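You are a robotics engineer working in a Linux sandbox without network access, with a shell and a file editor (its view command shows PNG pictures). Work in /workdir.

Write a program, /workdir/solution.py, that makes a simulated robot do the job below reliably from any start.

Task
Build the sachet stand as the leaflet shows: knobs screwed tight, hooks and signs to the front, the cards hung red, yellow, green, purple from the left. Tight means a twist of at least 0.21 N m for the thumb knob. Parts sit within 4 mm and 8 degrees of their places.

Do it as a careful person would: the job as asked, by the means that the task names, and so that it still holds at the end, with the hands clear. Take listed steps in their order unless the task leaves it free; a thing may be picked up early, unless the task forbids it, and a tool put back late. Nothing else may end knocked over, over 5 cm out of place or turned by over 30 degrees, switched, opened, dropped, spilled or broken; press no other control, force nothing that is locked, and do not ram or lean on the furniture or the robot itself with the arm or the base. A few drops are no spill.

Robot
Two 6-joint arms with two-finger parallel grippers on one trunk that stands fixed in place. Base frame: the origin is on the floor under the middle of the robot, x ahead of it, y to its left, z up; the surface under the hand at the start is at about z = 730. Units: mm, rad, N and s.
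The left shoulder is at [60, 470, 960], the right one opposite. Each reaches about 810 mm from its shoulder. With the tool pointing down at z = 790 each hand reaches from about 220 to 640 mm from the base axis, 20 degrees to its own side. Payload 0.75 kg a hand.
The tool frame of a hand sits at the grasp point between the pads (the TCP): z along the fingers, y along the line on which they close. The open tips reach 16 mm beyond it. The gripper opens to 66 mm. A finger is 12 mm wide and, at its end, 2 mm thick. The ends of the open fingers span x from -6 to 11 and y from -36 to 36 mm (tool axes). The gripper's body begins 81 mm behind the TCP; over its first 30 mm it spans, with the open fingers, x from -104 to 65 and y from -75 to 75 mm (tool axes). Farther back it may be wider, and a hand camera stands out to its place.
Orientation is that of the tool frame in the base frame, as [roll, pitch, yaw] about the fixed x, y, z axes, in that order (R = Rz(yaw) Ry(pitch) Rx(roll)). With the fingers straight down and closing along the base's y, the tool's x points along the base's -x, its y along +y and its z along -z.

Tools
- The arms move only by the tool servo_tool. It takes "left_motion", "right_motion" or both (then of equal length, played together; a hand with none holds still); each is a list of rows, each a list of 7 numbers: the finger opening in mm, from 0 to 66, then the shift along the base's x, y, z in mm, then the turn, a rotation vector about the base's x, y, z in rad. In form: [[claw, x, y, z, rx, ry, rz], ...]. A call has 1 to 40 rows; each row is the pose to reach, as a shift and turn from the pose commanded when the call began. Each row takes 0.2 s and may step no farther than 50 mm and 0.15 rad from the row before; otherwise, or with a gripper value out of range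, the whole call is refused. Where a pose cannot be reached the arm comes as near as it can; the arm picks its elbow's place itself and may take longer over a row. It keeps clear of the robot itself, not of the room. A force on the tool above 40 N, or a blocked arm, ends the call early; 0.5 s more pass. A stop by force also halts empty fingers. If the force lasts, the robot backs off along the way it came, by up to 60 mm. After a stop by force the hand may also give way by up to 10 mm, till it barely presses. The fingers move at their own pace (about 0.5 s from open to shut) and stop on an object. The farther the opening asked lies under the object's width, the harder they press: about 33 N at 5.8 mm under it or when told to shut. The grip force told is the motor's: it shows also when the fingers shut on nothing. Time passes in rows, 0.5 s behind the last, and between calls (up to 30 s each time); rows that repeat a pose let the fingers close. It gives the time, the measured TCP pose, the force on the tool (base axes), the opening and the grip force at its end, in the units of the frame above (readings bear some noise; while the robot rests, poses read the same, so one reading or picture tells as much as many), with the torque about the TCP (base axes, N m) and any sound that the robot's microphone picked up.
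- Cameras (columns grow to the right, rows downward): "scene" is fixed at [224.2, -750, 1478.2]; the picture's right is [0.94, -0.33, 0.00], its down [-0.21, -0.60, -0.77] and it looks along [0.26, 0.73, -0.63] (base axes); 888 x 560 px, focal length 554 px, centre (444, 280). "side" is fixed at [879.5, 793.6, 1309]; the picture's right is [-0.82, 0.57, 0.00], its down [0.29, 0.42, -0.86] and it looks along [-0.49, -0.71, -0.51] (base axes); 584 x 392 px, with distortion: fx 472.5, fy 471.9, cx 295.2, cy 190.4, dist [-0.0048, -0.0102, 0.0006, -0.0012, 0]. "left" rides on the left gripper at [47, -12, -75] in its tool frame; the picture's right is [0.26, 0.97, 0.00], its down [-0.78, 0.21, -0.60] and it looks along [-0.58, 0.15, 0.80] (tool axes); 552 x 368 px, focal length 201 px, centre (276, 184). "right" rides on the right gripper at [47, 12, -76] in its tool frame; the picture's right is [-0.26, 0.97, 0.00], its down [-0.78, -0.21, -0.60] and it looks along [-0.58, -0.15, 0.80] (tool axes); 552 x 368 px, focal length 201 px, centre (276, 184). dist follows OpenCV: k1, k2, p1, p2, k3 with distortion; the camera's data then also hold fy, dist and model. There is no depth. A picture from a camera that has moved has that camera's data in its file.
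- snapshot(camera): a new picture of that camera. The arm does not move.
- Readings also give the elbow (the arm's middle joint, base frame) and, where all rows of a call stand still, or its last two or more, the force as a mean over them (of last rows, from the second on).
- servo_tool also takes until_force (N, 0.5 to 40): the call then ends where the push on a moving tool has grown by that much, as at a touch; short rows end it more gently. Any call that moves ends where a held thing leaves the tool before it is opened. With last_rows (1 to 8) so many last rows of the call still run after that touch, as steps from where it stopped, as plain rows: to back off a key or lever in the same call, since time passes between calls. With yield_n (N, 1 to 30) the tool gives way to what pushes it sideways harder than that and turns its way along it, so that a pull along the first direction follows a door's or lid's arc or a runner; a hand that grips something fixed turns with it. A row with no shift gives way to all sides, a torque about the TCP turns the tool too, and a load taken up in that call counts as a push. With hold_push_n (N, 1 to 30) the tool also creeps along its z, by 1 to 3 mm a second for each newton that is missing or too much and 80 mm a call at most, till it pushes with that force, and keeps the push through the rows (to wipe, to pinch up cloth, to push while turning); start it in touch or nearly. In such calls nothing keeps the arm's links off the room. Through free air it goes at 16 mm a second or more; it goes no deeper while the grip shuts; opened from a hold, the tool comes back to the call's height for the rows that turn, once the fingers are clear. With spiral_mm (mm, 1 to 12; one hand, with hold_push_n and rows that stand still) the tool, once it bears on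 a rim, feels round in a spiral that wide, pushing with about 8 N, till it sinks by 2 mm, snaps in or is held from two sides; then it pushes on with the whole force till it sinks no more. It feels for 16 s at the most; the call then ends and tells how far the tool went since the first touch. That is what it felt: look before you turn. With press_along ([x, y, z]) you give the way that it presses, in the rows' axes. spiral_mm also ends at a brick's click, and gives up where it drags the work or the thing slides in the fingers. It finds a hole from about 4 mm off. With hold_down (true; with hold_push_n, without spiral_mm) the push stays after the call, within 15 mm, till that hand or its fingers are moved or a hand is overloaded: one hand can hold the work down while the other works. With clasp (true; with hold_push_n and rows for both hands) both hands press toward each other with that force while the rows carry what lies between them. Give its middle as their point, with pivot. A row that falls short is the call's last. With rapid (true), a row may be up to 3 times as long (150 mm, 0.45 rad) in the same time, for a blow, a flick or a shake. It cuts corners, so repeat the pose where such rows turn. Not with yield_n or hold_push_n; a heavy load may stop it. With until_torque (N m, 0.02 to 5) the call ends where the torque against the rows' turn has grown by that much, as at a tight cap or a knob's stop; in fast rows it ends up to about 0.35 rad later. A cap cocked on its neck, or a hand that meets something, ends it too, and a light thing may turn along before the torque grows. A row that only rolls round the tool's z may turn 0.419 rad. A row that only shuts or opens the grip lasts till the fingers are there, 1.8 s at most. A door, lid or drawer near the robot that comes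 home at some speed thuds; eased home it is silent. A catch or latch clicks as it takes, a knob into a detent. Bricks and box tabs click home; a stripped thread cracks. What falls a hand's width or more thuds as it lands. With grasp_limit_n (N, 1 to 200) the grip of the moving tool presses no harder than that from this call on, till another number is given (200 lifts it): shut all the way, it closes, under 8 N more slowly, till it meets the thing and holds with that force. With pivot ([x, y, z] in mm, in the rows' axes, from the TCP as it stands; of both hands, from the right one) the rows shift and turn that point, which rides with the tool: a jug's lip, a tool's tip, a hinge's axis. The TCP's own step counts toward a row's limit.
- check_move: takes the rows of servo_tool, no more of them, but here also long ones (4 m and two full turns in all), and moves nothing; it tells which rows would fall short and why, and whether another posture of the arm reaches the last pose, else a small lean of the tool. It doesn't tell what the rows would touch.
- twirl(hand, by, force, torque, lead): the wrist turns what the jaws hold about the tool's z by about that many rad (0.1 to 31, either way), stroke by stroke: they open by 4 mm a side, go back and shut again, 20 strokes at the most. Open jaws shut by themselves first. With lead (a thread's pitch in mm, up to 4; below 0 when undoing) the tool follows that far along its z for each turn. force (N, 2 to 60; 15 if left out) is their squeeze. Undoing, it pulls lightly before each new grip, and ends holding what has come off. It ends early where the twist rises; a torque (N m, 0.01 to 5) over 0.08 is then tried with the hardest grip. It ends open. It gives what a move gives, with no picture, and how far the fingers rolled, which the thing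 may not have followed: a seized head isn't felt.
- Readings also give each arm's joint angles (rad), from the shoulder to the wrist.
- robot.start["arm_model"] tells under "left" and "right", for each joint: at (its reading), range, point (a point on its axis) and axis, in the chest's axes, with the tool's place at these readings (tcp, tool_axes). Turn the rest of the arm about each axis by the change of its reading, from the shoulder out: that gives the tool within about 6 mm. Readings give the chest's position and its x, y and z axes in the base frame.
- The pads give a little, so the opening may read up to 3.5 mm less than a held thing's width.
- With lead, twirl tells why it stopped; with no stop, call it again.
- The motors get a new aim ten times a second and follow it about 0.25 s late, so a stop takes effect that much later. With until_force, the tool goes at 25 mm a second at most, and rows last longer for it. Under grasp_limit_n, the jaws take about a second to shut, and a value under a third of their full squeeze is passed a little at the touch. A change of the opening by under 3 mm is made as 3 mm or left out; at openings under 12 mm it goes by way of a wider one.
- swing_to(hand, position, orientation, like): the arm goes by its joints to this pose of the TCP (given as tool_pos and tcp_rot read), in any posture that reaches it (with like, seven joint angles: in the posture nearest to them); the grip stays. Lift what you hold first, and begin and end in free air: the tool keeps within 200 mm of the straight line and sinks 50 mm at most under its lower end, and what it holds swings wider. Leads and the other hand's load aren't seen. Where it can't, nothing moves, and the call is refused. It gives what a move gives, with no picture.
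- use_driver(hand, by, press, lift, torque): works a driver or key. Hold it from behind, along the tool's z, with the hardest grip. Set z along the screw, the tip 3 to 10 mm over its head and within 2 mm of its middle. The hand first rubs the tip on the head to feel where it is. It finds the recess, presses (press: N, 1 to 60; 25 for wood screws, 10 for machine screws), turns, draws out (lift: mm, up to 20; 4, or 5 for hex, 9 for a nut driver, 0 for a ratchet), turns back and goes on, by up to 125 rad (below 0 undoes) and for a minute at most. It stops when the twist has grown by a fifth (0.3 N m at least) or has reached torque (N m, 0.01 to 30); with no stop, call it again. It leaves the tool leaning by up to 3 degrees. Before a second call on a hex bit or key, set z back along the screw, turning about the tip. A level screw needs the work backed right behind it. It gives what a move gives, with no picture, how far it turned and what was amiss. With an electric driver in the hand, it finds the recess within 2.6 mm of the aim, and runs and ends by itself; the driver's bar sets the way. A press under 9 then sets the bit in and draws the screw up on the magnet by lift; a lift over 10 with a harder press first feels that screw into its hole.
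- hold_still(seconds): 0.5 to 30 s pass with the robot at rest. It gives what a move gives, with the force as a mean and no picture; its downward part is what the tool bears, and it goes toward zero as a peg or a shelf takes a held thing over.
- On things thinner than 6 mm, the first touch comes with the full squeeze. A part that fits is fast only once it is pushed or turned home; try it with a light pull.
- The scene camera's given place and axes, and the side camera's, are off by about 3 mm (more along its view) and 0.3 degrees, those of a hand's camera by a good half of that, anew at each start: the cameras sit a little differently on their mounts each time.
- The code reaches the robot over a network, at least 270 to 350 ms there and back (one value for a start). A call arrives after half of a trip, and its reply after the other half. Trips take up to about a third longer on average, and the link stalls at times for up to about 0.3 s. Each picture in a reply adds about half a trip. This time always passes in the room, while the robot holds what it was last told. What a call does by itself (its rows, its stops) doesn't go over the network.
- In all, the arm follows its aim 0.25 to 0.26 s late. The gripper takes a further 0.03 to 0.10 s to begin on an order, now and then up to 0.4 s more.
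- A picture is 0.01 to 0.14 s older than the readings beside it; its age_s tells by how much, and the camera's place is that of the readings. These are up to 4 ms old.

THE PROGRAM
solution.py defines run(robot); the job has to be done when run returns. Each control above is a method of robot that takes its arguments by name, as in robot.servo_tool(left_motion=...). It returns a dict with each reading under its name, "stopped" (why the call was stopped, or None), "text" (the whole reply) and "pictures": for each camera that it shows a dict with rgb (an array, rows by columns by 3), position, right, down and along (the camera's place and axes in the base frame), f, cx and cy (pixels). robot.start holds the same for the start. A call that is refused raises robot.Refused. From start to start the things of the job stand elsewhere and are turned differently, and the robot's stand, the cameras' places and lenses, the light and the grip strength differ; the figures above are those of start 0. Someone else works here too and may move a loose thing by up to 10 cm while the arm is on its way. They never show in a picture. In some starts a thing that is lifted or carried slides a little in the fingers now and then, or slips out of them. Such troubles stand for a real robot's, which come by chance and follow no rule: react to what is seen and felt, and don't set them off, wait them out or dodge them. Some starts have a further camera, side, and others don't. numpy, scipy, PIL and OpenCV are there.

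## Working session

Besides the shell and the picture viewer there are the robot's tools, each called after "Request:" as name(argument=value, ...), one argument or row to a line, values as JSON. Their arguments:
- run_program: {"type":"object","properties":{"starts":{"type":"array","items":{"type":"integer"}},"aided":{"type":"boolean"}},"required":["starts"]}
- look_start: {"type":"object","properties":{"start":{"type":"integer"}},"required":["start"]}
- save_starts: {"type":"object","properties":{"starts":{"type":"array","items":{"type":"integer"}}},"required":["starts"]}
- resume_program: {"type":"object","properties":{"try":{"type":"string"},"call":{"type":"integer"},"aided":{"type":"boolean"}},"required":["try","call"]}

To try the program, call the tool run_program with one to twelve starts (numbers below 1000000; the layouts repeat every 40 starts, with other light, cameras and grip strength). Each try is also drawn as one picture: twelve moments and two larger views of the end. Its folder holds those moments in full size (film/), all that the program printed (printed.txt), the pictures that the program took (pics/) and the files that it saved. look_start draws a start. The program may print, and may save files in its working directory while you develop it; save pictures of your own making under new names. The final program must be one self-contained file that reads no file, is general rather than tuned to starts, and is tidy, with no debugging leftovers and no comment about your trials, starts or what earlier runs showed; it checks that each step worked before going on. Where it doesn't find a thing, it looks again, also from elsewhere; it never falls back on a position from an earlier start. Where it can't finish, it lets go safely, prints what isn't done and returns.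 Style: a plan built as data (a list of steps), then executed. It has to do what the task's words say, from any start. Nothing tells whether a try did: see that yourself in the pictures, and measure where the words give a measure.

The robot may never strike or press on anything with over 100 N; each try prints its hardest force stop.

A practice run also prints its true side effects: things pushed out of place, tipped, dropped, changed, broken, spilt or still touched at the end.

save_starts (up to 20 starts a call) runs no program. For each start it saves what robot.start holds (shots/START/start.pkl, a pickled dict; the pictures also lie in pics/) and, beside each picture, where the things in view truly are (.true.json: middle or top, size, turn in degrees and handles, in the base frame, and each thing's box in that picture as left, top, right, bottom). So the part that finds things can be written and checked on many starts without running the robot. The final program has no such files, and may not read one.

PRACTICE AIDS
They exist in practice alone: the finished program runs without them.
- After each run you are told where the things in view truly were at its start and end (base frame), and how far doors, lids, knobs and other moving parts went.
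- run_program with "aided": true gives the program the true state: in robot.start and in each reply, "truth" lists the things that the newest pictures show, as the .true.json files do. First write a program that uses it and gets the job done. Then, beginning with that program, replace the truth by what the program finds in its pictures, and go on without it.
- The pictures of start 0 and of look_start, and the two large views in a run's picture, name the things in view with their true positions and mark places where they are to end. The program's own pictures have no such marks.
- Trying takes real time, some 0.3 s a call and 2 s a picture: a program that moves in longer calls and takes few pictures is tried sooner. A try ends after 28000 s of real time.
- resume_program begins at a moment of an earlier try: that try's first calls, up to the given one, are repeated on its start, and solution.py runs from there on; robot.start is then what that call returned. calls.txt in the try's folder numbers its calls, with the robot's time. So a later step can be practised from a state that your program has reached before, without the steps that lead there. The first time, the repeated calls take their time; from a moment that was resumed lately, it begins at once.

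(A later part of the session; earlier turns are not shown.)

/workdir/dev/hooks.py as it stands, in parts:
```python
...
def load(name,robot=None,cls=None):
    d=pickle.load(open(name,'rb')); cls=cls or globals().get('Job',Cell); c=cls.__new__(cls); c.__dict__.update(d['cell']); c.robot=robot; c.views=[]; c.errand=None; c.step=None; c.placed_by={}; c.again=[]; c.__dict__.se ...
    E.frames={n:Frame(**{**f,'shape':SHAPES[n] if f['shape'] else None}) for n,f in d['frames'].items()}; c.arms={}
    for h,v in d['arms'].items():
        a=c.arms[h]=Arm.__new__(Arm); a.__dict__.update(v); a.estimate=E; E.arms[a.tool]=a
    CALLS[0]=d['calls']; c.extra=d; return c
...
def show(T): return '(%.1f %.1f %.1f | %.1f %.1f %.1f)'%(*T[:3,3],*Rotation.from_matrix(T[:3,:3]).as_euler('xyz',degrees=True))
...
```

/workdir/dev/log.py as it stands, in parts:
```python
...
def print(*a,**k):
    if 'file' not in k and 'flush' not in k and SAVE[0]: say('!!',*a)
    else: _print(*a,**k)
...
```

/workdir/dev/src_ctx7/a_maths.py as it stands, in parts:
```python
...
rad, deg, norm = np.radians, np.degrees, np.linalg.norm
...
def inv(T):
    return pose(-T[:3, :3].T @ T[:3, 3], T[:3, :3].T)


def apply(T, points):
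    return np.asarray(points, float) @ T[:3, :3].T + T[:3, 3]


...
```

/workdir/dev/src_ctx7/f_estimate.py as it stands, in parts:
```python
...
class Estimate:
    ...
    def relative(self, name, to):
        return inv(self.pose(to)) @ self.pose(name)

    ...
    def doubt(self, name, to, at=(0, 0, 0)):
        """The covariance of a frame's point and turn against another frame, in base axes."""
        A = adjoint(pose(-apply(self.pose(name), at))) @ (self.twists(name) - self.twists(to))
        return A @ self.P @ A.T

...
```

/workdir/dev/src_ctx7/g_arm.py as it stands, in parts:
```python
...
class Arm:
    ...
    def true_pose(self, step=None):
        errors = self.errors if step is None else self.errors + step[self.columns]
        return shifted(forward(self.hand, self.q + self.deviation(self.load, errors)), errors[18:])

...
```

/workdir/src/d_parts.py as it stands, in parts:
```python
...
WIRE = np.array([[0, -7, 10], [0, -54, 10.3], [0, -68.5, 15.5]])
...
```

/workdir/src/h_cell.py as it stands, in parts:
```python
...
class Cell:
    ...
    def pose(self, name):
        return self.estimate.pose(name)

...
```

View /workdir/v/a.png

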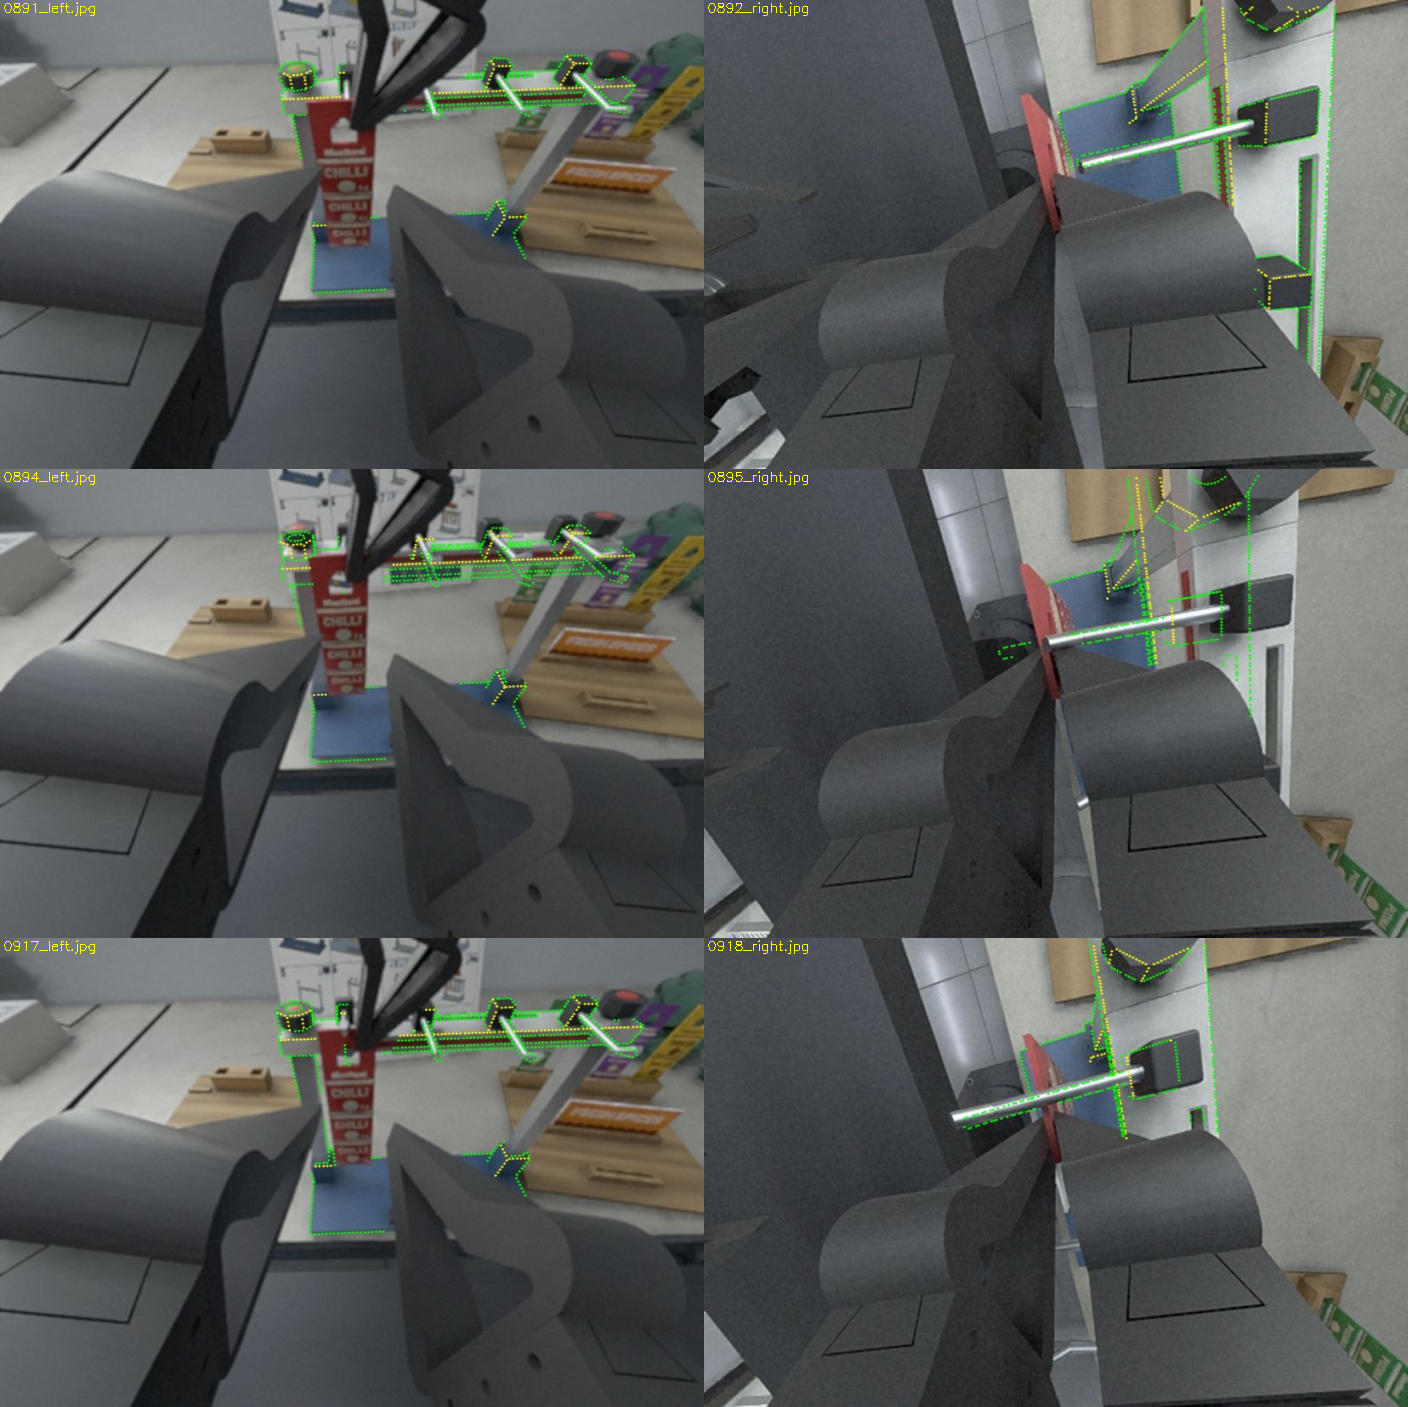

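```bash
cd /workdir; cat dev/core.py; cat > dev/t1.py <<'E'
from core import *
import glob
for f in sorted(glob.glob('/workdir/runs/044_start54/o/0[89]*.pkl')):
    n=int(f.split('/')[-1][:4])
    if not 858<=n<=922: continue
    c=load(f); E=c.estimate
    tip=apply(c.pose('hook 4'),WIRE[2]); C=E.doubt('hook 4','bar',WIRE[2])
    print(f.split('/')[-1],show(E.relative('hook 4','bar')),'tip',tip.round(1),'sd',np.sqrt(np.diag(C))[:3].round(1),'bar',show(c.pose('bar')),'in card',apply(inv(c.pose('red card')),tip).round(1))
E
cd dev && python3 t1.py
```

```text
import glob as _g
exec(compile(''.join(open(f).read() for f in sorted(_g.glob('/workdir/src/[a-z]_*.py')))+'\n'+open('/workdir/dev/hooks.py').read(),'core','exec'))
SAVE[0]=False
def grid(ims,cols,out):
    h=max(i.shape[0] for i in ims); w=max(i.shape[1] for i in ims); M=np.zeros((-(-len(ims)//cols)*h,cols*w,3),np.uint8)
    for k,i in enumerate(ims): M[k//cols*h:k//cols*h+i.shape[0],k%cols*w:k%cols*w+i.shape[1]]=i
    cv2.imwrite(out,M)
def label(im,t): cv2.putText(im,t,(3,14),0,0.5,(0,255,255),1); return im
def rundir(n): return _g.glob('/workdir/runs/%03d_*'%n)[0]
def replay(n,tag):
    d=rundir(n); c=load(_g.glob(f'{d}/o/{tag}*.pkl')[0]); x=c.extra
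    f=_g.glob(f"{d}/pics/{x['call']:03d}_{x['camera']}.png")[0]
    data=dict(x['data'],rgb=cv2.imread(f)[:,:,::-1].copy())
    return c,c.picture(x['camera'],data),x['names']
0860_left.pkl (-93.0 -7.0 14.0 | 2.7 0.0 0.0) tip [271.4  59.8 964.2] sd [0.7 2.  1.8] bar (348.6 -32.3 938.1 | -0.2 -0.2 -89.3) in card [-345.9 -341.7  224.8]
0860_leftx.pkl (-93.0 -7.0 14.0 | 2.7 0.0 0.0) tip [271.3  59.9 964.2] sd [0.7 2.  1.8] bar (348.6 -32.2 938.1 | -0.2 -0.2 -89.3) in card [-346.  -341.7  224.8]
0861_right.pkl (-92.6 -7.4 14.1 | 3.4 0.4 -0.4) tip [270.8  59.9 963.5] sd [0.2 0.3 1. ] bar (348.6 -32.2 938.1 | -0.2 -0.2 -89.3) in card [-345.8 -342.2  224.1]
0861_rightx.pkl (-92.7 -7.4 14.1 | 3.3 0.4 -0.3) tip [270.9  59.9 963.5] sd [0.2 0.3 1. ] bar (348.6 -32.2 938.1 | -0.2 -0.2 -89.3) in card [-345.9 -342.2  224.1]
0867_right.pkl (-93.0 -7.0 14.0 | 2.7 0.0 0.0) tip [271.4  59.9 964.2] sd [0.7 2.  1.8] bar (348.6 -32.2 938.1 | -0.2 -0.2 -89.3) in card [-346.  -341.7  224.8]
0869_right.pkl (-93.0 -7.0 14.0 | 2.7 0.0 0.0) tip [271.4  60.  964.2] sd [0.7 2.  1.8] bar (348.7 -32.2 938.1 | -0.2 -0.2 -89.3) in card [-345.6 -341.6  224.8]
0884_left.pkl (-93.0 -7.0 14.0 | 2.7 0.0 0.0) tip [271.4  60.  964.2] sd [0.7 2.  1.8] bar (348.7 -32.2 938.1 | -0.2 -0.2 -89.3) in card [  0.4  29.  137.1]
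0884_leftx.pkl (-92.8 -6.7 14.0 | 4.1 1.3 -1.8) tip [270.8  61.7 962.2] sd [0.2 0.3 0.5] bar (347.6 -32.5 938.0 | -0.0 -0.3 -89.5) in card [ -1.8  29.  134.8]
0885_right.pkl (-92.8 -7.2 14.1 | 4.3 1.1 -1.7) tip [270.9  61.9 962.3] sd [0.4 0.7 0.5] bar (348.3 -32.3 938.1 | -0.1 -0.3 -89.5) in card [ -1.6  28.5 135.2]
0885_rightx.pkl (-92.7 -6.6 14.0 | 4.1 1.4 -1.8) tip [270.9  61.6 962.2] sd [0.2 0.3 0.5] bar (347.7 -32.5 938.0 | -0.1 -0.3 -89.6) in card [ -1.2  28.8 134.4]
0887_left.pkl (-92.7 -6.6 14.0 | 4.1 1.4 -1.8) tip [270.9  61.6 962.2] sd [0.2 0.3 0.5] bar (347.7 -32.5 938.0 | -0.1 -0.3 -89.6) in card [  1.2  10.8 136.8]
0887_leftx.pkl (-92.7 -6.5 13.9 | 4.0 1.5 -1.7) tip [271.1  61.5 962.2] sd [0.2 0.2 0.4] bar (347.5 -32.7 938.1 | -0.0 -0.3 -89.7) in card [  0.7  10.5 136.8]
0888_right.pkl (-92.7 -6.6 14.0 | 4.1 1.4 -1.8) tip [271.1  61.7 962.2] sd [0.2 0.3 0.5] bar (347.7 -32.5 938.1 | -0.0 -0.3 -89.6) in card [  1.1  10.7 136.9]
0888_rightx.pkl (-92.7 -6.4 13.9 | 4.0 1.5 -1.7) tip [271.2  61.5 962.1] sd [0.2 0.2 0.4] bar (347.5 -32.7 938.1 | -0.0 -0.3 -89.7) in card [  0.8  10.5 137.3]
0891_left.pkl (-92.7 -6.4 13.9 | 4.0 1.5 -1.7) tip [271.2  61.5 962.1] sd [0.2 0.2 0.4] bar (347.5 -32.7 938.1 | -0.0 -0.3 -89.7) in card [  1.7  10.4 130.8]
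0891_leftx.pkl (-92.7 -6.4 13.9 | 3.9 1.5 -1.7) tip [271.2  61.5 962.2] sd [0.1 0.2 0.4] bar (347.5 -32.8 938.1 | 0.0 -0.3 -89.7) in card [  1.8  10.5 131.4]
0892_right.pkl (-92.7 -6.4 13.9 | 4.0 1.5 -1.7) tip [271.2  61.5 962.1] sd [0.2 0.2 0.4] bar (347.6 -32.7 938.1 | 0.0 -0.3 -89.7) in card [  1.7  10.4 130.9]
0892_rightx.pkl (-92.7 -6.4 13.9 | 4.0 1.5 -1.7) tip [271.3  61.5 962.1] sd [0.1 0.2 0.4] bar (347.5 -32.8 938.1 | 0.1 -0.3 -89.7) in card [  1.7  10.4 131.4]
0894_left.pkl (-92.7 -6.4 13.9 | 4.0 1.5 -1.7) tip [271.3  61.5 962.1] sd [0.1 0.2 0.4] bar (347.5 -32.8 938.1 | 0.1 -0.3 -89.7) in card [  3.2 -21.7 135.9]
0895_right.pkl (-92.7 -6.4 13.9 | 4.0 1.5 -1.7) tip [271.3  61.5 962.1] sd [0.1 0.2 0.4] bar (347.5 -32.8 938.1 | 0.1 -0.3 -89.7) in card [  3.2 -21.7 135.9]
0899_scene.pkl (-92.7 -6.4 13.9 | 3.9 1.4 -1.8) tip [271.2  61.6 962.2] sd [0.1 0.2 0.4] bar (347.6 -32.7 938.1 | 0.1 -0.3 -89.7) in card [  2.4  24.3 143.5]
0900_side.pkl (-92.7 -6.4 13.9 | 4.0 1.4 -1.8) tip [271.7  61.4 962.2] sd [0.1 0.2 0.4] bar (348.4 -32.5 938.0 | 0.1 -0.1 -89.5) in card [  2.8  23.4 142.9]
0903_view 0.pkl (-92.8 -6.4 13.9 | 4.0 1.4 -1.8) tip [271.6  61.6 961.6] sd [0.1 0.2 0.3] bar (348.3 -32.4 937.5 | 0.1 -0.1 -89.5) in card [ -7.5 462.2  49.5]
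0908_left.pkl (-93.0 -7.0 14.0 | 2.7 0.0 0.0) tip [271.6  58.  964.5] sd [0.7 2.  1.8] bar (348.6 -34.2 938.0 | -0.3 -0.1 -89.4) in card [ -1.1  25.6 137.8]
0908_leftx.pkl (-93.0 -7.2 14.1 | 2.9 1.3 1.3) tip [270.8  58.3 963.5] sd [0.2 0.3 0.5] bar (348.1 -32.2 938.0 | 0.2 -0.1 -89.5) in card [ -2.3  24.3 137.1]
0909_right.pkl (-92.9 -7.1 14.1 | 2.9 0.3 1.7) tip [271.1  57.7 963.7] sd [0.4 0.6 0.6] bar (348.2 -32.5 938.0 | 0.3 -0.1 -89.5) in card [ -0.7  25.  136.9]
0909_rightx.pkl (-93.0 -7.2 14.1 | 3.0 1.4 1.4) tip [270.9  58.3 963.5] sd [0.2 0.3 0.5] bar (348.1 -32.2 938.0 | 0.2 -0.1 -89.5) in card [ -1.6  24.3 136.8]
0911_left.pkl (-93.0 -7.2 14.1 | 3.0 1.4 1.3) tip [270.9  58.3 963.5] sd [0.2 0.3 0.5] bar (348.1 -32.2 938.0 | 0.2 -0.1 -89.6) in card [ -0.8   9.6 135.8]
0911_leftx.pkl (-93.1 -7.1 14.0 | 3.0 1.9 1.4) tip [271.   58.3 963.3] sd [0.2 0.2 0.5] bar (348.0 -32.2 938.0 | 0.3 -0.1 -89.6) in card [ -0.9   9.8 135.6]
0912_right.pkl (-93.1 -7.2 14.1 | 3.0 1.5 1.4) tip [270.8  58.3 963.6] sd [0.2 0.3 0.5] bar (348.0 -32.3 938.0 | 0.2 -0.1 -89.6) in card [ -0.7   9.6 135.8]
0912_rightx.pkl (-93.1 -7.1 14.0 | 3.0 1.9 1.4) tip [271.   58.3 963.3] sd [0.2 0.2 0.5] bar (348.0 -32.2 938.0 | 0.3 -0.1 -89.6) in card [ -0.6   9.8 135.1]
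0914_left.pkl (-93.1 -7.1 14.0 | 3.0 1.9 1.4) tip [271.   58.3 963.3] sd [0.2 0.2 0.5] bar (348.0 -32.2 938.0 | 0.3 -0.1 -89.6) in card [  0.7  10.1 130.9]
0914_leftx.pkl (-93.2 -7.0 14.0 | 3.0 2.1 1.4) tip [271.   58.3 963.2] sd [0.1 0.2 0.4] bar (348.0 -32.2 938.0 | 0.4 -0.1 -89.6) in card [  0.6  10.1 131.1]
0915_right.pkl (-93.2 -7.1 14.0 | 3.0 2.0 1.4) tip [271.   58.3 963.3] sd [0.2 0.2 0.4] bar (348.0 -32.3 938.0 | 0.3 -0.1 -89.6) in card [  0.7  10.1 130.9]
0915_rightx.pkl (-93.2 -7.0 14.0 | 3.0 2.1 1.4) tip [271.   58.3 963.2] sd [0.1 0.2 0.4] bar (348.0 -32.2 938.0 | 0.4 -0.1 -89.6) in card [  0.8  10.1 131.4]
0917_left.pkl (-93.2 -7.0 14.0 | 3.0 2.1 1.5) tip [271.   58.3 963.2] sd [0.1 0.2 0.4] bar (348.0 -32.2 938.0 | 0.4 -0.1 -89.6) in card [  1.  -33.2 139.1]
0917_leftx.pkl (-93.3 -6.9 14.0 | 3.2 2.1 1.5) tip [271.2  58.5 962.9] sd [0.1 0.2 0.4] bar (348.1 -32.1 938.0 | 0.4 -0.2 -89.6) in card [  0.7 -33.  139.3]
0918_right.pkl (-93.2 -7.0 14.0 | 3.1 2.1 1.5) tip [271.1  58.3 963.1] sd [0.1 0.2 0.4] bar (348.0 -32.3 938.1 | 0.4 -0.1 -89.6) in card [  0.9 -33.2 139. ]
0918_rightx.pkl (-93.3 -7.0 14.0 | 3.2 2.1 1.5) tip [271.2  58.5 962.9] sd [0.1 0.2 0.4] bar (348.2 -32.1 938.0 | 0.4 -0.2 -89.6) in card [  0.5 -33.1 138.8]
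0921_right.pkl (-93.3 -7.0 14.0 | 3.2 2.1 1.5) tip [271.2  58.5 962.9] sd [0.1 0.2 0.4] bar (348.2 -32.1 938.0 | 0.4 -0.2 -89.6) in card [  1.  -32.8 141. ]
0922_left.pkl (-93.2 -6.9 14.0 | 3.2 2.0 1.4) tip [271.1  58.6 962.8] sd [0.1 0.1 0.3] bar (348.0 -32.1 938.0 | 0.5 -0.2 -89.7) in card [  1.  -32.8 141. ]
```

```bash
cd /workdir; cat src/f_estimate.py src/e_picture.py
```

```text
# ---------------------------------------------------------------- the estimate of where everything is

def spread(shift, tilt, lift=None, spin=None):
    """Standard deviations of a pose (mm and degrees): along and about x and y, then along and about z."""
    lift, spin = shift if lift is None else lift, tilt if spin is None else spin
    return np.array([shift, shift, lift, rad(tilt), rad(tilt), rad(spin)])


@dataclass
class Frame:
    parent: str
    columns: slice
    base: np.ndarray
    shape: Shape = None
    shown: bool = True


@dataclass
class Sighting:
    """The edge samples of one thing that a picture can show."""
    name: str
    points: np.ndarray
    tangents: np.ndarray
    sides: np.ndarray
    outline: np.ndarray
    materials: np.ndarray
    weights: np.ndarray
    edges: np.ndarray

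    def only(self, index):
        return Sighting(self.name, *(column[index] for column in list(vars(self).values())[1:]))


def facing(picture, name, shape, T):
    """A shape's edge samples, three pixels apart, that stand out when it has this pose in the camera's frame."""
    S = shape.samples
    points, tangents = apply(T, S[:, :3]), S[:, 3:6] @ T[:3, :3].T
    bulge = unit(np.cross(tangents, points)) * S[:, 13:14]
    points = points + bulge
    pixels = picture.project(points)
    along = picture.project(points + tangents) - pixels
    normals = unit(along[:, ::-1] * [1, -1])
    widths = [((picture.project(points + 0.02 * (S[:, k:k + 3] @ T[:3, :3].T - 2 * bulge)) - pixels) * normals).sum(1) * 50
              for k in (6, 9)]
    narrow, wide = np.sort(np.abs(widths), 0)
    outline = (widths[0] * widths[1] > 0) | (narrow < 0.3)
    keep = np.diff(np.floor(np.cumsum(np.minimum(norm(along, axis=1) / 3, 1))), prepend=0) > 0
    return Sighting(name, apply(inv(T), points), S[:, 3:6], np.sign(widths[0] + widths[1]), outline, S[:, 12].astype(int),
                    S[:, 14], S[:, 15].astype(int)).only(keep & np.where(outline, wide > 1.0, narrow > 3.0))


def edge_numbers(sightings):
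    return np.unique(np.concatenate([1000 * i + s.edges for i, s in enumerate(sightings)]), return_inverse=True)[1]


def edge_bias(picture, depth):
    """The variance in pixels of the error that all samples of one edge share."""
    return 0.3 ** 2 + (0.22 * picture.f / depth) ** 2


@dataclass
class Fit:
    """What a picture says: the correction, what remains unsure, and the share of each thing's edges that was found."""
    step: np.ndarray = None
    shrink: np.ndarray = None
    surprise: float = 0.0
    support: dict = field(default_factory=dict)
    counts: dict = field(default_factory=dict)

    @property
    def share(self):
        return sum(self.support[n] * c for n, c in self.counts.items()) / max(1, sum(self.counts.values()))

    @property
    def merit(self):
        return self.share - 0.002 * self.surprise ** 2


class Estimate:
    """A tree of frames with one joint covariance, corrected by fitting the things' edges to pictures."""

    def __init__(self):
        self.frames, self.arms = {}, {}
        self.P = np.zeros((0, 0))
        self.random = np.random.default_rng(0)

    def grow(self, sigma):
        n = len(self.P)
        self.P = np.pad(self.P, (0, len(sigma)))
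        self.P[n:, n:] = np.diag(np.square(sigma))
        return slice(n, n + len(sigma))

    def put(self, name, parent, base, sigma, shape=None):
        """Sets a frame down afresh, forgetting what was known about it."""
        if name not in self.frames:
            self.frames[name] = Frame(parent, self.grow(sigma), base.copy(), shape)
            return
        frame = self.frames[name]
        frame.parent, frame.base, frame.shape, frame.shown = parent, base.copy(), shape or frame.shape, True
        self.P[frame.columns] = self.P[:, frame.columns] = 0
        self.loosen(name, sigma)

    def loosen(self, name, sigma, about=np.eye(4)):
        """Adds doubt about a frame, given in the axes of another pose in that frame."""
        c, A = self.frames[name].columns, adjoint(about)
        self.P[c, c] += A @ np.diag(np.square(sigma)) @ A.T

    def pose(self, name, step=None):
        if name is None:
            return np.eye(4)
        if name in self.arms:
            return self.arms[name].true_pose(step)
        frame = self.frames[name]
        T = self.pose(frame.parent, step) @ frame.base
        return T if step is None else T @ pose(step[frame.columns][:3], turn(step[frame.columns][3:]))

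    def relative(self, name, to):
        return inv(self.pose(to)) @ self.pose(name)

    def twists(self, name):
        """How each unknown moves a frame, as twists in the base frame."""
        S = np.zeros((6, len(self.P)))
        while name is not None:
            if name in self.arms:
                S[:, self.arms[name].columns] = self.arms[name].twists()
                break
            S[:, self.frames[name].columns] = adjoint(self.pose(name))
            name = self.frames[name].parent
        return S

    def doubt(self, name, to, at=(0, 0, 0)):
        """The covariance of a frame's point and turn against another frame, in base axes."""
        A = adjoint(pose(-apply(self.pose(name), at))) @ (self.twists(name) - self.twists(to))
        return A @ self.P @ A.T

    def attach(self, name, parent):
        """From now on the frame rides on another parent."""
        frame = self.frames[name]
        A = np.eye(len(self.P))
        A[frame.columns] = adjoint(inv(self.pose(name))) @ (self.twists(name) - self.twists(parent))
        frame.base, frame.parent = self.relative(name, parent), parent
        self.P = A @ self.P @ A.T

    def ride(self, name, camera):
        """A thing that was just found in a picture shares that camera's doubt, but for its height and its tilt."""
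        c, A = self.frames[name].columns, np.eye(len(self.P))
        T, eye, S = self.pose(name), self.pose(camera)[:3, 3], self.twists(camera)
        move, ray = S[:3] + np.cross(S[3:].T, T[:3, 3]).T, T[:3, 3] - eye
        level = np.vstack([move - np.outer(ray / ray[2], move[2]), np.outer(Z, S[5])])
        A[c] += adjoint(pose(R=T[:3, :3].T)) @ level
        self.P = A @ self.P @ A.T

    def save(self):
        return self.P.copy(), {n: replace(f) for n, f in self.frames.items()}, [arm.errors.copy() for arm in self.arms.values()]

    def restore(self, saved):
        self.P, self.frames = saved[0].copy(), {n: replace(f) for n, f in saved[1].items()}
        for arm, errors in zip(self.arms.values(), saved[2]):
            arm.errors = errors.copy()

    def accept(self, fit):
        for frame in self.frames.values():
            frame.base = frame.base @ pose(fit.step[frame.columns][:3], turn(fit.step[frame.columns][3:]))
        for arm in self.arms.values():
            arm.errors += fit.step[arm.columns]
        self.P = self.P - fit.shrink
        self.P = (self.P + self.P.T) / 2

    def observe(self, A, misfit, sigma):
        """Takes in a direct measurement: A times the unknowns equals the misfit."""
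        gain = self.P @ A.T @ np.linalg.inv(A @ self.P @ A.T + np.diag(np.square(sigma)))
        self.accept(Fit(gain @ misfit, gain @ A @ self.P))

    def visible(self, picture, name, points, step=None, skin=0.25):
        """Which of a thing's points lie in the picture, hidden neither by an arm nor by a thing; and their pixels."""
        eye = self.pose(picture.name, step)
        points = apply(inv(eye) @ self.pose(name, step), points)
        pixels = picture.project(points)
        index = np.flatnonzero((points[:, 2] > 12) & np.all((pixels > 4) & (pixels < picture.size - 5), 1))
        cells = np.round(pixels[index]).astype(int)
        index = index[picture.blocked[cells[:, 1], cells[:, 0]] == 0]
        index = index[~hidden(eye[:3, 3], apply(eye, points[index]), BEAM.solids)]
        for other, frame in self.frames.items():
            if frame.shape and frame.shown and frame.shape.solids and len(index):
                back = inv(self.pose(other, step)) @ eye
                index = index[~hidden(back[:3, 3], apply(back, points[index]), frame.shape.solids, skin)]
        return index, pixels[index]

    def sighting(self, picture, name, step=None):
        s = facing(picture, name, self.frames[name].shape, inv(self.pose(picture.name, step)) @ self.pose(name, step))
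        return s.only(self.visible(picture, name, s.points, step)[0])

    def likeness(self, picture, name, step=None):
        """For each of a thing's spots that the picture shows, how much it has the colour that it should."""
        spots = self.frames[name].shape.turned_to((inv(self.pose(name, step)) @ self.pose(picture.name, step))[:3, 3])
        index, pixels = self.visible(picture, name, spots[:, :3], step, 2.1)
        return np.array([sample(picture.material(MATERIALS[int(m)]), pixel[None])[0] for m, pixel in zip(spots[index, 6], pixels)])

    def project(self, picture, sightings, step, moves):
        """Pixels, inward normals, depths and the pixels' derivatives for all samples."""
        eye, out = inv(self.pose(picture.name, step)), []
        for s in sightings:
            T = eye @ self.pose(s.name, step)
            p = apply(T, s.points)
            pixels = picture.project(p)
            normals = unit((picture.project(p + s.tangents @ T[:3, :3].T) - pixels)[:, ::-1] * [1, -1]) * s.sides[:, None]
            move = moves[s.name]
            dp = move[:3] + np.cross(move[3:].T, p[:, None, :]).transpose(0, 2, 1)
            depth = np.maximum(p[:, 2], 5)[:, None, None]
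            out.append((pixels, normals, depth.ravel(), picture.f / depth * (dp[:, :2] - p[:, :2, None] / depth * dp[:, 2:])))
        return [np.concatenate(column) for column in zip(*out)]

    def fit(self, picture, names, effort=1.0):
        """Searches the picture, as widely as the doubt asks, for the things' edges. Changes nothing."""
        sightings = [s for s in (self.sighting(picture, n) for n in names) if len(s.points)]
        if sum(len(s.points) for s in sightings) < 8:
            return Fit(np.zeros(len(self.P)), 0 * self.P, 0.0, dict.fromkeys(names, 0.0), dict.fromkeys(names, 0))
        own, back = self.twists(picture.name), adjoint(inv(self.pose(picture.name)))
        A = {n: back @ (self.twists(n) - own) for n in names}
        stack = np.vstack([a * np.repeat([1, 100], 3)[:, None] for a in A.values()])
        values, vectors = np.linalg.eigh(stack @ self.P @ stack.T)
        gain = self.P @ stack.T @ (vectors[:, values > 1e-4] / np.sqrt(values[values > 1e-4]))
        moves = {n: a @ gain for n, a in A.items()}
        guesses = self.search(picture, sightings, gain, moves, effort)
        fits = [self.refine(picture, names, gain, moves, z) for z in guesses]
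        return max(fits, key=lambda fit: fit.merit)

    def forecast(self, picture, names):
        """The covariance that a picture would leave if it showed the things' edges where they are expected."""
        sightings, back = [self.sighting(picture, n) for n in names], adjoint(inv(self.pose(picture.name)))
        moves = {n: back @ (self.twists(n) - self.twists(picture.name)) for n in names}
        _, normals, depth, J = self.project(picture, sightings, None, moves)
        J, edge = np.einsum("ni,nik->nk", normals, J), edge_numbers(sightings)
        trust = np.concatenate([s.weights * np.where(s.outline, 1, 0.3) for s in sightings])
        w = trust / (1 + edge_bias(picture, depth) * np.bincount(edge, minlength=1)[edge])
        return np.linalg.solve(np.eye(len(self.P)) + self.P @ (J.T * w) @ J, self.P)

    def search(self, picture, sightings, gain, moves, effort):
        """A coarse search by distance to like edges; gives the best few distinct guesses."""
        size = gain.shape[1]
        pixels, normals, _, J = self.project(picture, sightings, None, moves)
        materials = np.concatenate([s.materials for s in sightings])
        weights = np.concatenate([s.weights * np.where(s.outline, 1, 0.4) for s in sightings])
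        some = self.random.permutation(len(pixels))[:260]
        pixels, normals, J, materials, weights = (a[some] for a in (pixels, normals, J, materials, weights))
        across = np.einsum("ni,nik->nk", normals, J)
        values, axes = np.linalg.eigh(across.T @ across / len(some))
        reach = np.sqrt(np.maximum(values, 0))
        if size == 0 or reach.max() < 0.8:
            return [np.zeros(size)]
        axes, reach = axes[:, reach > 0.25], reach[reach > 0.25]
        bins = np.round(np.arctan2(normals[:, 1], normals[:, 0]) * DIRECTIONS / (2 * np.pi)).astype(int) % DIRECTIONS
        keys, layer = np.unique(np.c_[materials, bins], axis=0, return_inverse=True)
        layers = np.stack([picture.edge_distance(MATERIALS[m], b) for m, b in keys])
        layers = np.pad(np.where(picture.blocked > 0, 254, np.minimum(layers, 250)), ((0, 0), (1, 1), (1, 1)), constant_values=254)
        (width, height), layer = picture.size + 2, layer.ravel()
        slopes = (J @ axes).astype(np.float32)

        def score(zs, scale):
            z = zs.astype(np.float32)
            u = np.clip(pixels[:, 0] + 1.5 + z @ slopes[:, 0].T, 0, width - 1).astype(np.int32)
            v = np.clip(pixels[:, 1] + 1.5 + z @ slopes[:, 1].T, 0, height - 1).astype(np.int32)
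            table = np.exp(-0.5 * (np.arange(256) / 4 / scale) ** 2).astype(np.float32)
            table[254] = 0.25
            return table[layers.ravel()[(layer * height + v) * width + u]] @ weights / weights.sum() - 0.004 * (zs ** 2).sum(1)

        def leaders(zs, scores, apart, most):
            chosen, order = [], np.argsort(-scores)[:400]
            while len(order) and len(chosen) < most:
                chosen.append(order[0])
                order = order[norm((zs[order] - zs[order[0]]) * reach, axis=1) > apart]
            return zs[chosen], scores[chosen]

        scale = float(np.clip(norm(reach) / 3.5, 1.5, 9))
        count = int(effort * np.clip(150 * np.prod(np.maximum(1.6 * reach / scale, 1)), 300, 5000))
        zs = np.vstack([np.zeros(len(reach)), 1.35 * self.random.standard_normal((count, len(reach)))])
        zs, scores = leaders(zs, score(zs, scale), scale, 24)
        while True:
            for shrink in (0.9, 0.5):
                jumps = self.random.standard_normal((len(zs), 36, len(reach))) * np.minimum(shrink * scale / reach, 0.7)
                jumps[:, 0] = 0
                tries = zs[:, None] + jumps
                scores = score(tries.reshape(-1, len(reach)), scale).reshape(len(zs), -1)
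                zs, scores = tries[np.arange(len(zs)), scores.argmax(1)], scores.max(1)
            if scale <= 1.5:
                break
            zs, scores = leaders(zs, scores, 0.7 * scale, max(8, len(zs) * 2 // 3))
            scale = max(1.5, scale * 0.62)
        zs, scores = leaders(zs, scores, 2.0, 3)
        return [axes @ z for z, s in zip(zs, scores) if s > scores[0] - 0.08]

    @staticmethod
    def match(picture, pixels, normals, materials, scale):
        """For each sample, the offset along its normal to the likeliest edge, and how clear that edge is."""
        span = int(2 * min(2.5 * scale, 8)) + 3
        offsets = np.arange(-span - 2, span + 3) / 2
        line = pixels[:, None] + offsets[:, None] * normals[:, None]
        sideways = (normals[:, ::-1] * [1, -1])[:, None]
        tones = sum(sample(picture.tone, line + k * sideways) for k in (-2.2, -0.75, 0.75, 2.2)) / 4
        strength = norm(tones[:, 3:-1] - tones[:, 1:-3], axis=2) + norm(tones[:, 4:] - tones[:, :-4], axis=2) / 2
        offsets, line = offsets[2:-2], line[:, 2:-2]
        likeness = np.ones_like(strength)
        for m in set(materials) - {0}:
            rows = materials == m
            near = picture.material(MATERIALS[m])
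            likeness[rows] = np.maximum(*(sample(near, line[rows] + k * normals[rows, None]) for k in (1.5, 3.0)))
        before, peak, after = strength[:, :-2], strength[:, 1:-1], strength[:, 2:]
        clear = ramp(peak, 0.008 + 0.55 * picture.noise, 0.03 + 1.6 * picture.noise) * (0.3 + 0.7 * likeness[:, 1:-1])
        clear *= (peak >= before) & (peak > after)
        merit = clear * np.sqrt(peak) * np.exp(-0.5 * (offsets[1:-1] / (1.3 * scale)) ** 2)
        best = np.arange(len(pixels)), merit.argmax(1)
        curve = np.minimum(before[best] - 2 * peak[best] + after[best], -1e-9)
        return offsets[1:-1][best[1]] + np.clip(0.25 * (before[best] - after[best]) / curve, -0.25, 0.25), clear[best]

    def refine(self, picture, names, gain, moves, z):
        """Gauss-Newton on the edges found near the guess."""
        size = len(z)
        sightings = [self.sighting(picture, n, gain @ z) for n in names]
        counts = {s.name: len(s.points) for s in sightings}
        if sum(counts.values()) < 8:
            return Fit(0 * gain @ z, 0 * self.P, 0.0, dict.fromkeys(names, 0.0), counts)
        materials, trust = (np.concatenate([getattr(s, k) for s in sightings]) for k in ("materials", "weights"))
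        owner = np.repeat(np.arange(len(names)), list(counts.values()))
        edge = edge_numbers(sightings)
        for scale in (2.5, 1.8, 1.3, 1.0, 0.9):
            pixels, normals, depth, J = self.project(picture, sightings, gain @ z, moves)
            offsets, clear = self.match(picture, pixels, normals, materials, scale)
            J = np.einsum("ni,nik->nk", normals, J)
            bias = edge_bias(picture, depth)
            width = np.sqrt((0.8 * scale) ** 2 + bias)
            change = np.zeros(size)
            for _ in range(3):
                rest = offsets - J @ change
                good = clear / (1 + (rest / width) ** 2) ** 2
                w = trust * good / (0.5 ** 2 + 0.5 * bias * np.bincount(edge, good)[edge])
                H = np.eye(size) + (J * w[:, None]).T @ J
                change = np.linalg.solve(H, J.T @ (w * offsets) - z)
            z = z + change
        found = (np.abs(offsets - J @ change) < 1.2 * width) * np.minimum(1.5 * clear, 1)
        support = {n: float(found[owner == i] @ trust[owner == i] / max(trust[owner == i].sum(), 1e-9)) for i, n in enumerate(names)}
        return Fit(gain @ z, gain @ (np.eye(size) - np.linalg.inv(H)) @ gain.T, float(norm(z)), support, counts)


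# ---------------------------------------------------------------- pictures

DIRECTIONS = 12


def ramp(x, low, high):
    return np.clip((x - low) / (high - low), 0, 1)


def grey_level(rgb):
    """The colour that the neutral, well lit parts of a picture have."""
    pixels = cv2.blur(rgb, (5, 5))[::3, ::3].reshape(-1, 3).astype(float) + 1
    bright = pixels.mean(1)
    pixels = pixels[(bright > np.percentile(bright, 55)) & (bright < np.percentile(bright, 96))]
    cast = np.zeros(2)
    for limit in (0.22, 0.12, 0.08):
        tint = np.log(pixels[:, [0, 2]] / pixels[:, [1]])
        near = norm(tint - cast, axis=1) < limit
        if near.sum() > 50:
            cast = np.median(tint[near], 0)
    return np.exp([cast[0], 0, cast[1]]) * np.percentile(pixels[:, 1], 70)


class Picture:
    """One picture, with its colours told apart and its edges at hand."""

    def __init__(self, name, data, grey):
        self.name, self.f = name, data["f"]
        self.centre = np.array([data["cx"], data["cy"]]) - 0.5
        rgb = np.ascontiguousarray(data["rgb"][..., :3])
        if "dist" in data:
            given = np.array([[data["f"], 0, self.centre[0]], [0, data.get("fy", self.f), self.centre[1]], [0, 0, 1]])
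            plain = np.array([[self.f, 0, self.centre[0]], [0, self.f, self.centre[1]], [0, 0, 1]])
            rgb = cv2.undistort(rgb, given, np.array(data["dist"], float), None, plain)
        self.rgb = rgb
        self.size = np.array(rgb.shape[1::-1])
        self.colour = (rgb / grey).astype(np.float32)
        self.tone = cv2.GaussianBlur((self.colour + 0.12) ** 0.6, (0, 0), 0.6)
        self.blocked = np.zeros(rgb.shape[:2], np.uint8)
        self.maps, self.distances, self.edges = {}, {}, None
        grain = np.abs(self.tone[2:, 2:] - self.tone[:-2, 2:])[::3, ::3]
        self.noise = max(float(np.percentile(norm(grain, axis=2), 45)), 0.006)

    def project(self, points):
        """Points in the camera's frame to pixels."""
        return points[..., :2] / np.maximum(points[..., 2:], 1.0) * self.f + self.centre

    def rays(self, pixels):
        pixels = np.asarray(pixels, float)
        return np.concatenate([(pixels - self.centre) / self.f, np.ones_like(pixels[..., :1])], -1)

    def material(self, name):
        """How much each pixel looks like that material, from 0 to 1."""
        if name not in self.maps:
            if "tints" not in self.maps:
                soft = np.log(cv2.GaussianBlur(self.colour, (0, 0), 0.9) + 0.05)
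                light = cv2.GaussianBlur(self.colour.max(2), (0, 0), 0.7)
                self.maps["tints"] = soft[..., 0] - soft[..., 1], soft[..., 2] - soft[..., 1], light
            r, b, light = self.maps["tints"]
            self.maps[name] = {
                "any": lambda: np.ones_like(r),
                "blue": lambda: ramp(b - r, 0.15, 0.3) * ramp(-r, 0.02, 0.09) * ramp(b, 0.04, 0.11),
                "wood": lambda: ramp(r - b, 0.2, 0.36) * ramp(r, 0.02, 0.08) * ramp(-r, -0.5, -0.38)
                * ramp(-b, 0.05, 0.15) * ramp(b, -0.95, -0.7),
                "dark": lambda: ramp(-light, -0.68, -0.48) * ramp(-np.abs(r - b), -0.55, -0.3),
                "white": lambda: ramp(light, 0.6, 0.95) * ramp(-np.abs(r - b), -0.3, -0.15),
                "red": lambda: ramp(r, 0.27, 0.42) * ramp(r + b, 0.05, 0.2) * ramp(-b, -0.18, -0.06),
                "yellow": lambda: ramp(-b, 0.35, 0.5) * ramp(-b - 2.4 * r, -0.05, 0.1) * ramp(r, -0.1, 0),
                "green": lambda: ramp(-r, 0.04, 0.13) * ramp(-b, 0.08, 0.2),
                "purple": lambda: ramp(r, 0.04, 0.12) * ramp(b, 0.03, 0.12),
                "steel": lambda: ramp(light, 0.3, 0.5) * ramp(-np.abs(r - b), -0.36, -0.2),
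            }[name]().astype(np.float32)
        return self.maps[name]

    def edge_distance(self, material, direction):
        """The distance to the nearest edge that has the material on the side of that direction."""
        if self.edges is None:
            soft = cv2.GaussianBlur(self.tone, (0, 0), 0.7)
            gx, gy = (cv2.Sobel(soft, cv2.CV_32F, *order, scale=1000 / 4) for order in ((1, 0), (0, 1)))
            level = 1000 * (0.022 + 1.1 * self.noise)
            rows, cols = np.nonzero(cv2.Canny(gx.astype(np.int16), gy.astype(np.int16), 0.6 * level, level, L2gradient=True))
            gx, gy = gx[rows, cols], gy[rows, cols]
            self.edges = rows, cols, 0.5 * np.arctan2(2 * (gx * gy).sum(1), (gx * gx - gy * gy).sum(1))
        key = material, direction % (DIRECTIONS // 2) if material == "any" else direction
        if key not in self.distances:
            rows, cols, angles = self.edges
            a = direction * 2 * np.pi / DIRECTIONS
            keep = (np.abs(np.cos(angles - a)) > 0.9) & (self.blocked[rows, cols] == 0)
            pixels, step = np.c_[cols, rows][keep], np.array([np.cos(a), np.sin(a)])
            if material != "any" and len(pixels):
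                near = self.material(material)
                pixels = pixels[np.maximum(sample(near, pixels + 1.5 * step), sample(near, pixels + 3 * step)) > 0.4]
            free = np.ones(self.blocked.shape, np.uint8)
            free[pixels[:, 1], pixels[:, 0]] = 0
            self.distances[key] = (np.minimum(cv2.distanceTransform(free, cv2.DIST_L2, 3), 63) * 4).astype(np.uint8)
        return self.distances[key]


def sample(image, pixels):
    """The image at these (column, row) places, interpolated."""
    pixels = np.asarray(pixels, np.float32)
    count = pixels[..., 0].size
    padded = np.zeros((-(-count // 1000) * 1000 or 1000, 2), np.float32)
    padded[:count] = pixels.reshape(-1, 2)
    values = cv2.remap(image, padded.reshape(-1, 1000, 2), None, cv2.INTER_LINEAR, borderMode=cv2.BORDER_REPLICATE)
    return values.reshape(len(padded), -1)[:count].reshape(pixels.shape[:-1] + image.shape[2:])
```

```bash
cd /workdir; python3 - <<'E'
import cv2,numpy as np,glob
d='runs/044_start54/o/'
ims=[]
for f in ['0891_leftx','0894_left','0914_leftx','0917_leftx']:
    i=cv2.imread(d+f+'.jpg'); ims.append(cv2.resize(i[50:250,300:520],None,fx=3,fy=3,interpolation=cv2.INTER_CUBIC))
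cv2.imwrite('v/a.png',np.vstack([np.hstack(ims[:2]),np.hstack(ims[2:])]))
E
cat > dev/t1.py <<'E'
from core import *
for t in ['0888_rightx','0892_rightx','0895_right','0915_rightx','0918_rightx']:
    c=load(f'/workdir/runs/044_start54/o/{t}.pkl'); a=c.arms['right']; print(t,deg(a.q).round(1),show(a.true_pose()),deg(a.friction).round(2).tolist(), a.force)
E
cd dev; python3 t1.py
```

```text
0888_rightx [ 65.3  27.4  70.8  12.3  62.4 156.6] (260.9 44.5 971.0 | -179.1 -19.8 90.6) [[0.08, 0.0, 0.18, 0.0], [-0.3, -1.03, 0.78, 0.73], [-0.24, -0.5, 0.36, 0.18], [-0.12, 0.1, 0.14, 0.0], [0.12, 0.28, 0.08, 0.0], [0.1, 0.0, 0.24, 0.0]] [ 2.   2.8 -1.8]
0892_rightx [ 65.3  27.3  69.7  12.3  63.5 156.8] (261.1 45.5 977.0 | -178.9 -19.9 90.4) [[0.08, 0.0, 0.18, 0.0], [-0.3, -1.03, 0.78, 0.73], [-0.24, -0.52, 0.38, 0.19], [-0.12, 0.09, 0.2, 0.0], [0.16, 0.3, 0.13, 0.0], [0.1, 0.0, 0.28, 0.0]] [5.  9.6 4.9]
0895_right [ 61.8  31.4  63.7  13.8  66.4 152.3] (293.5 47.8 972.1 | -178.7 -19.9 91.5) [[-0.03, 0.0, 0.25, 0.0], [-0.3, -1.04, 0.75, 0.72], [-0.21, -0.51, 0.37, 0.19], [-0.12, 0.08, 0.13, 0.0], [0.11, 0.3, 0.11, 0.0], [0.1, 0.0, 0.24, 0.0]] [-3.2  2.1 -0.8]
0915_rightx [ 65.1  26.7  70.4  12.   64.1 156.9] (261.1 40.4 977.8 | -179.0 -19.3 90.5) [[0.04, 0.0, 0.24, 0.0], [-0.3, -1.06, 0.76, 0.74], [-0.24, -0.52, 0.37, 0.18], [-0.12, 0.08, 0.07, 0.0], [0.16, 0.31, 0.13, 0.0], [0.1, 0.0, 0.31, 0.0]] [ 4.8 12.1  5.8]
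0918_rightx [ 60.8  31.5  63.9  12.8  66.7 153.1] (304.2 41.1 969.6 | -179.2 -19.0 90.2) [[0.06, 0.0, 0.23, 0.0], [-0.3, -1.08, 0.72, 0.73], [-0.24, -0.52, 0.37, 0.18], [-0.12, 0.08, 0.06, 0.0], [0.16, 0.31, 0.14, 0.0], [0.1, 0.0, 0.28, 0.0]] [ 6.3 12.   3.1]
```

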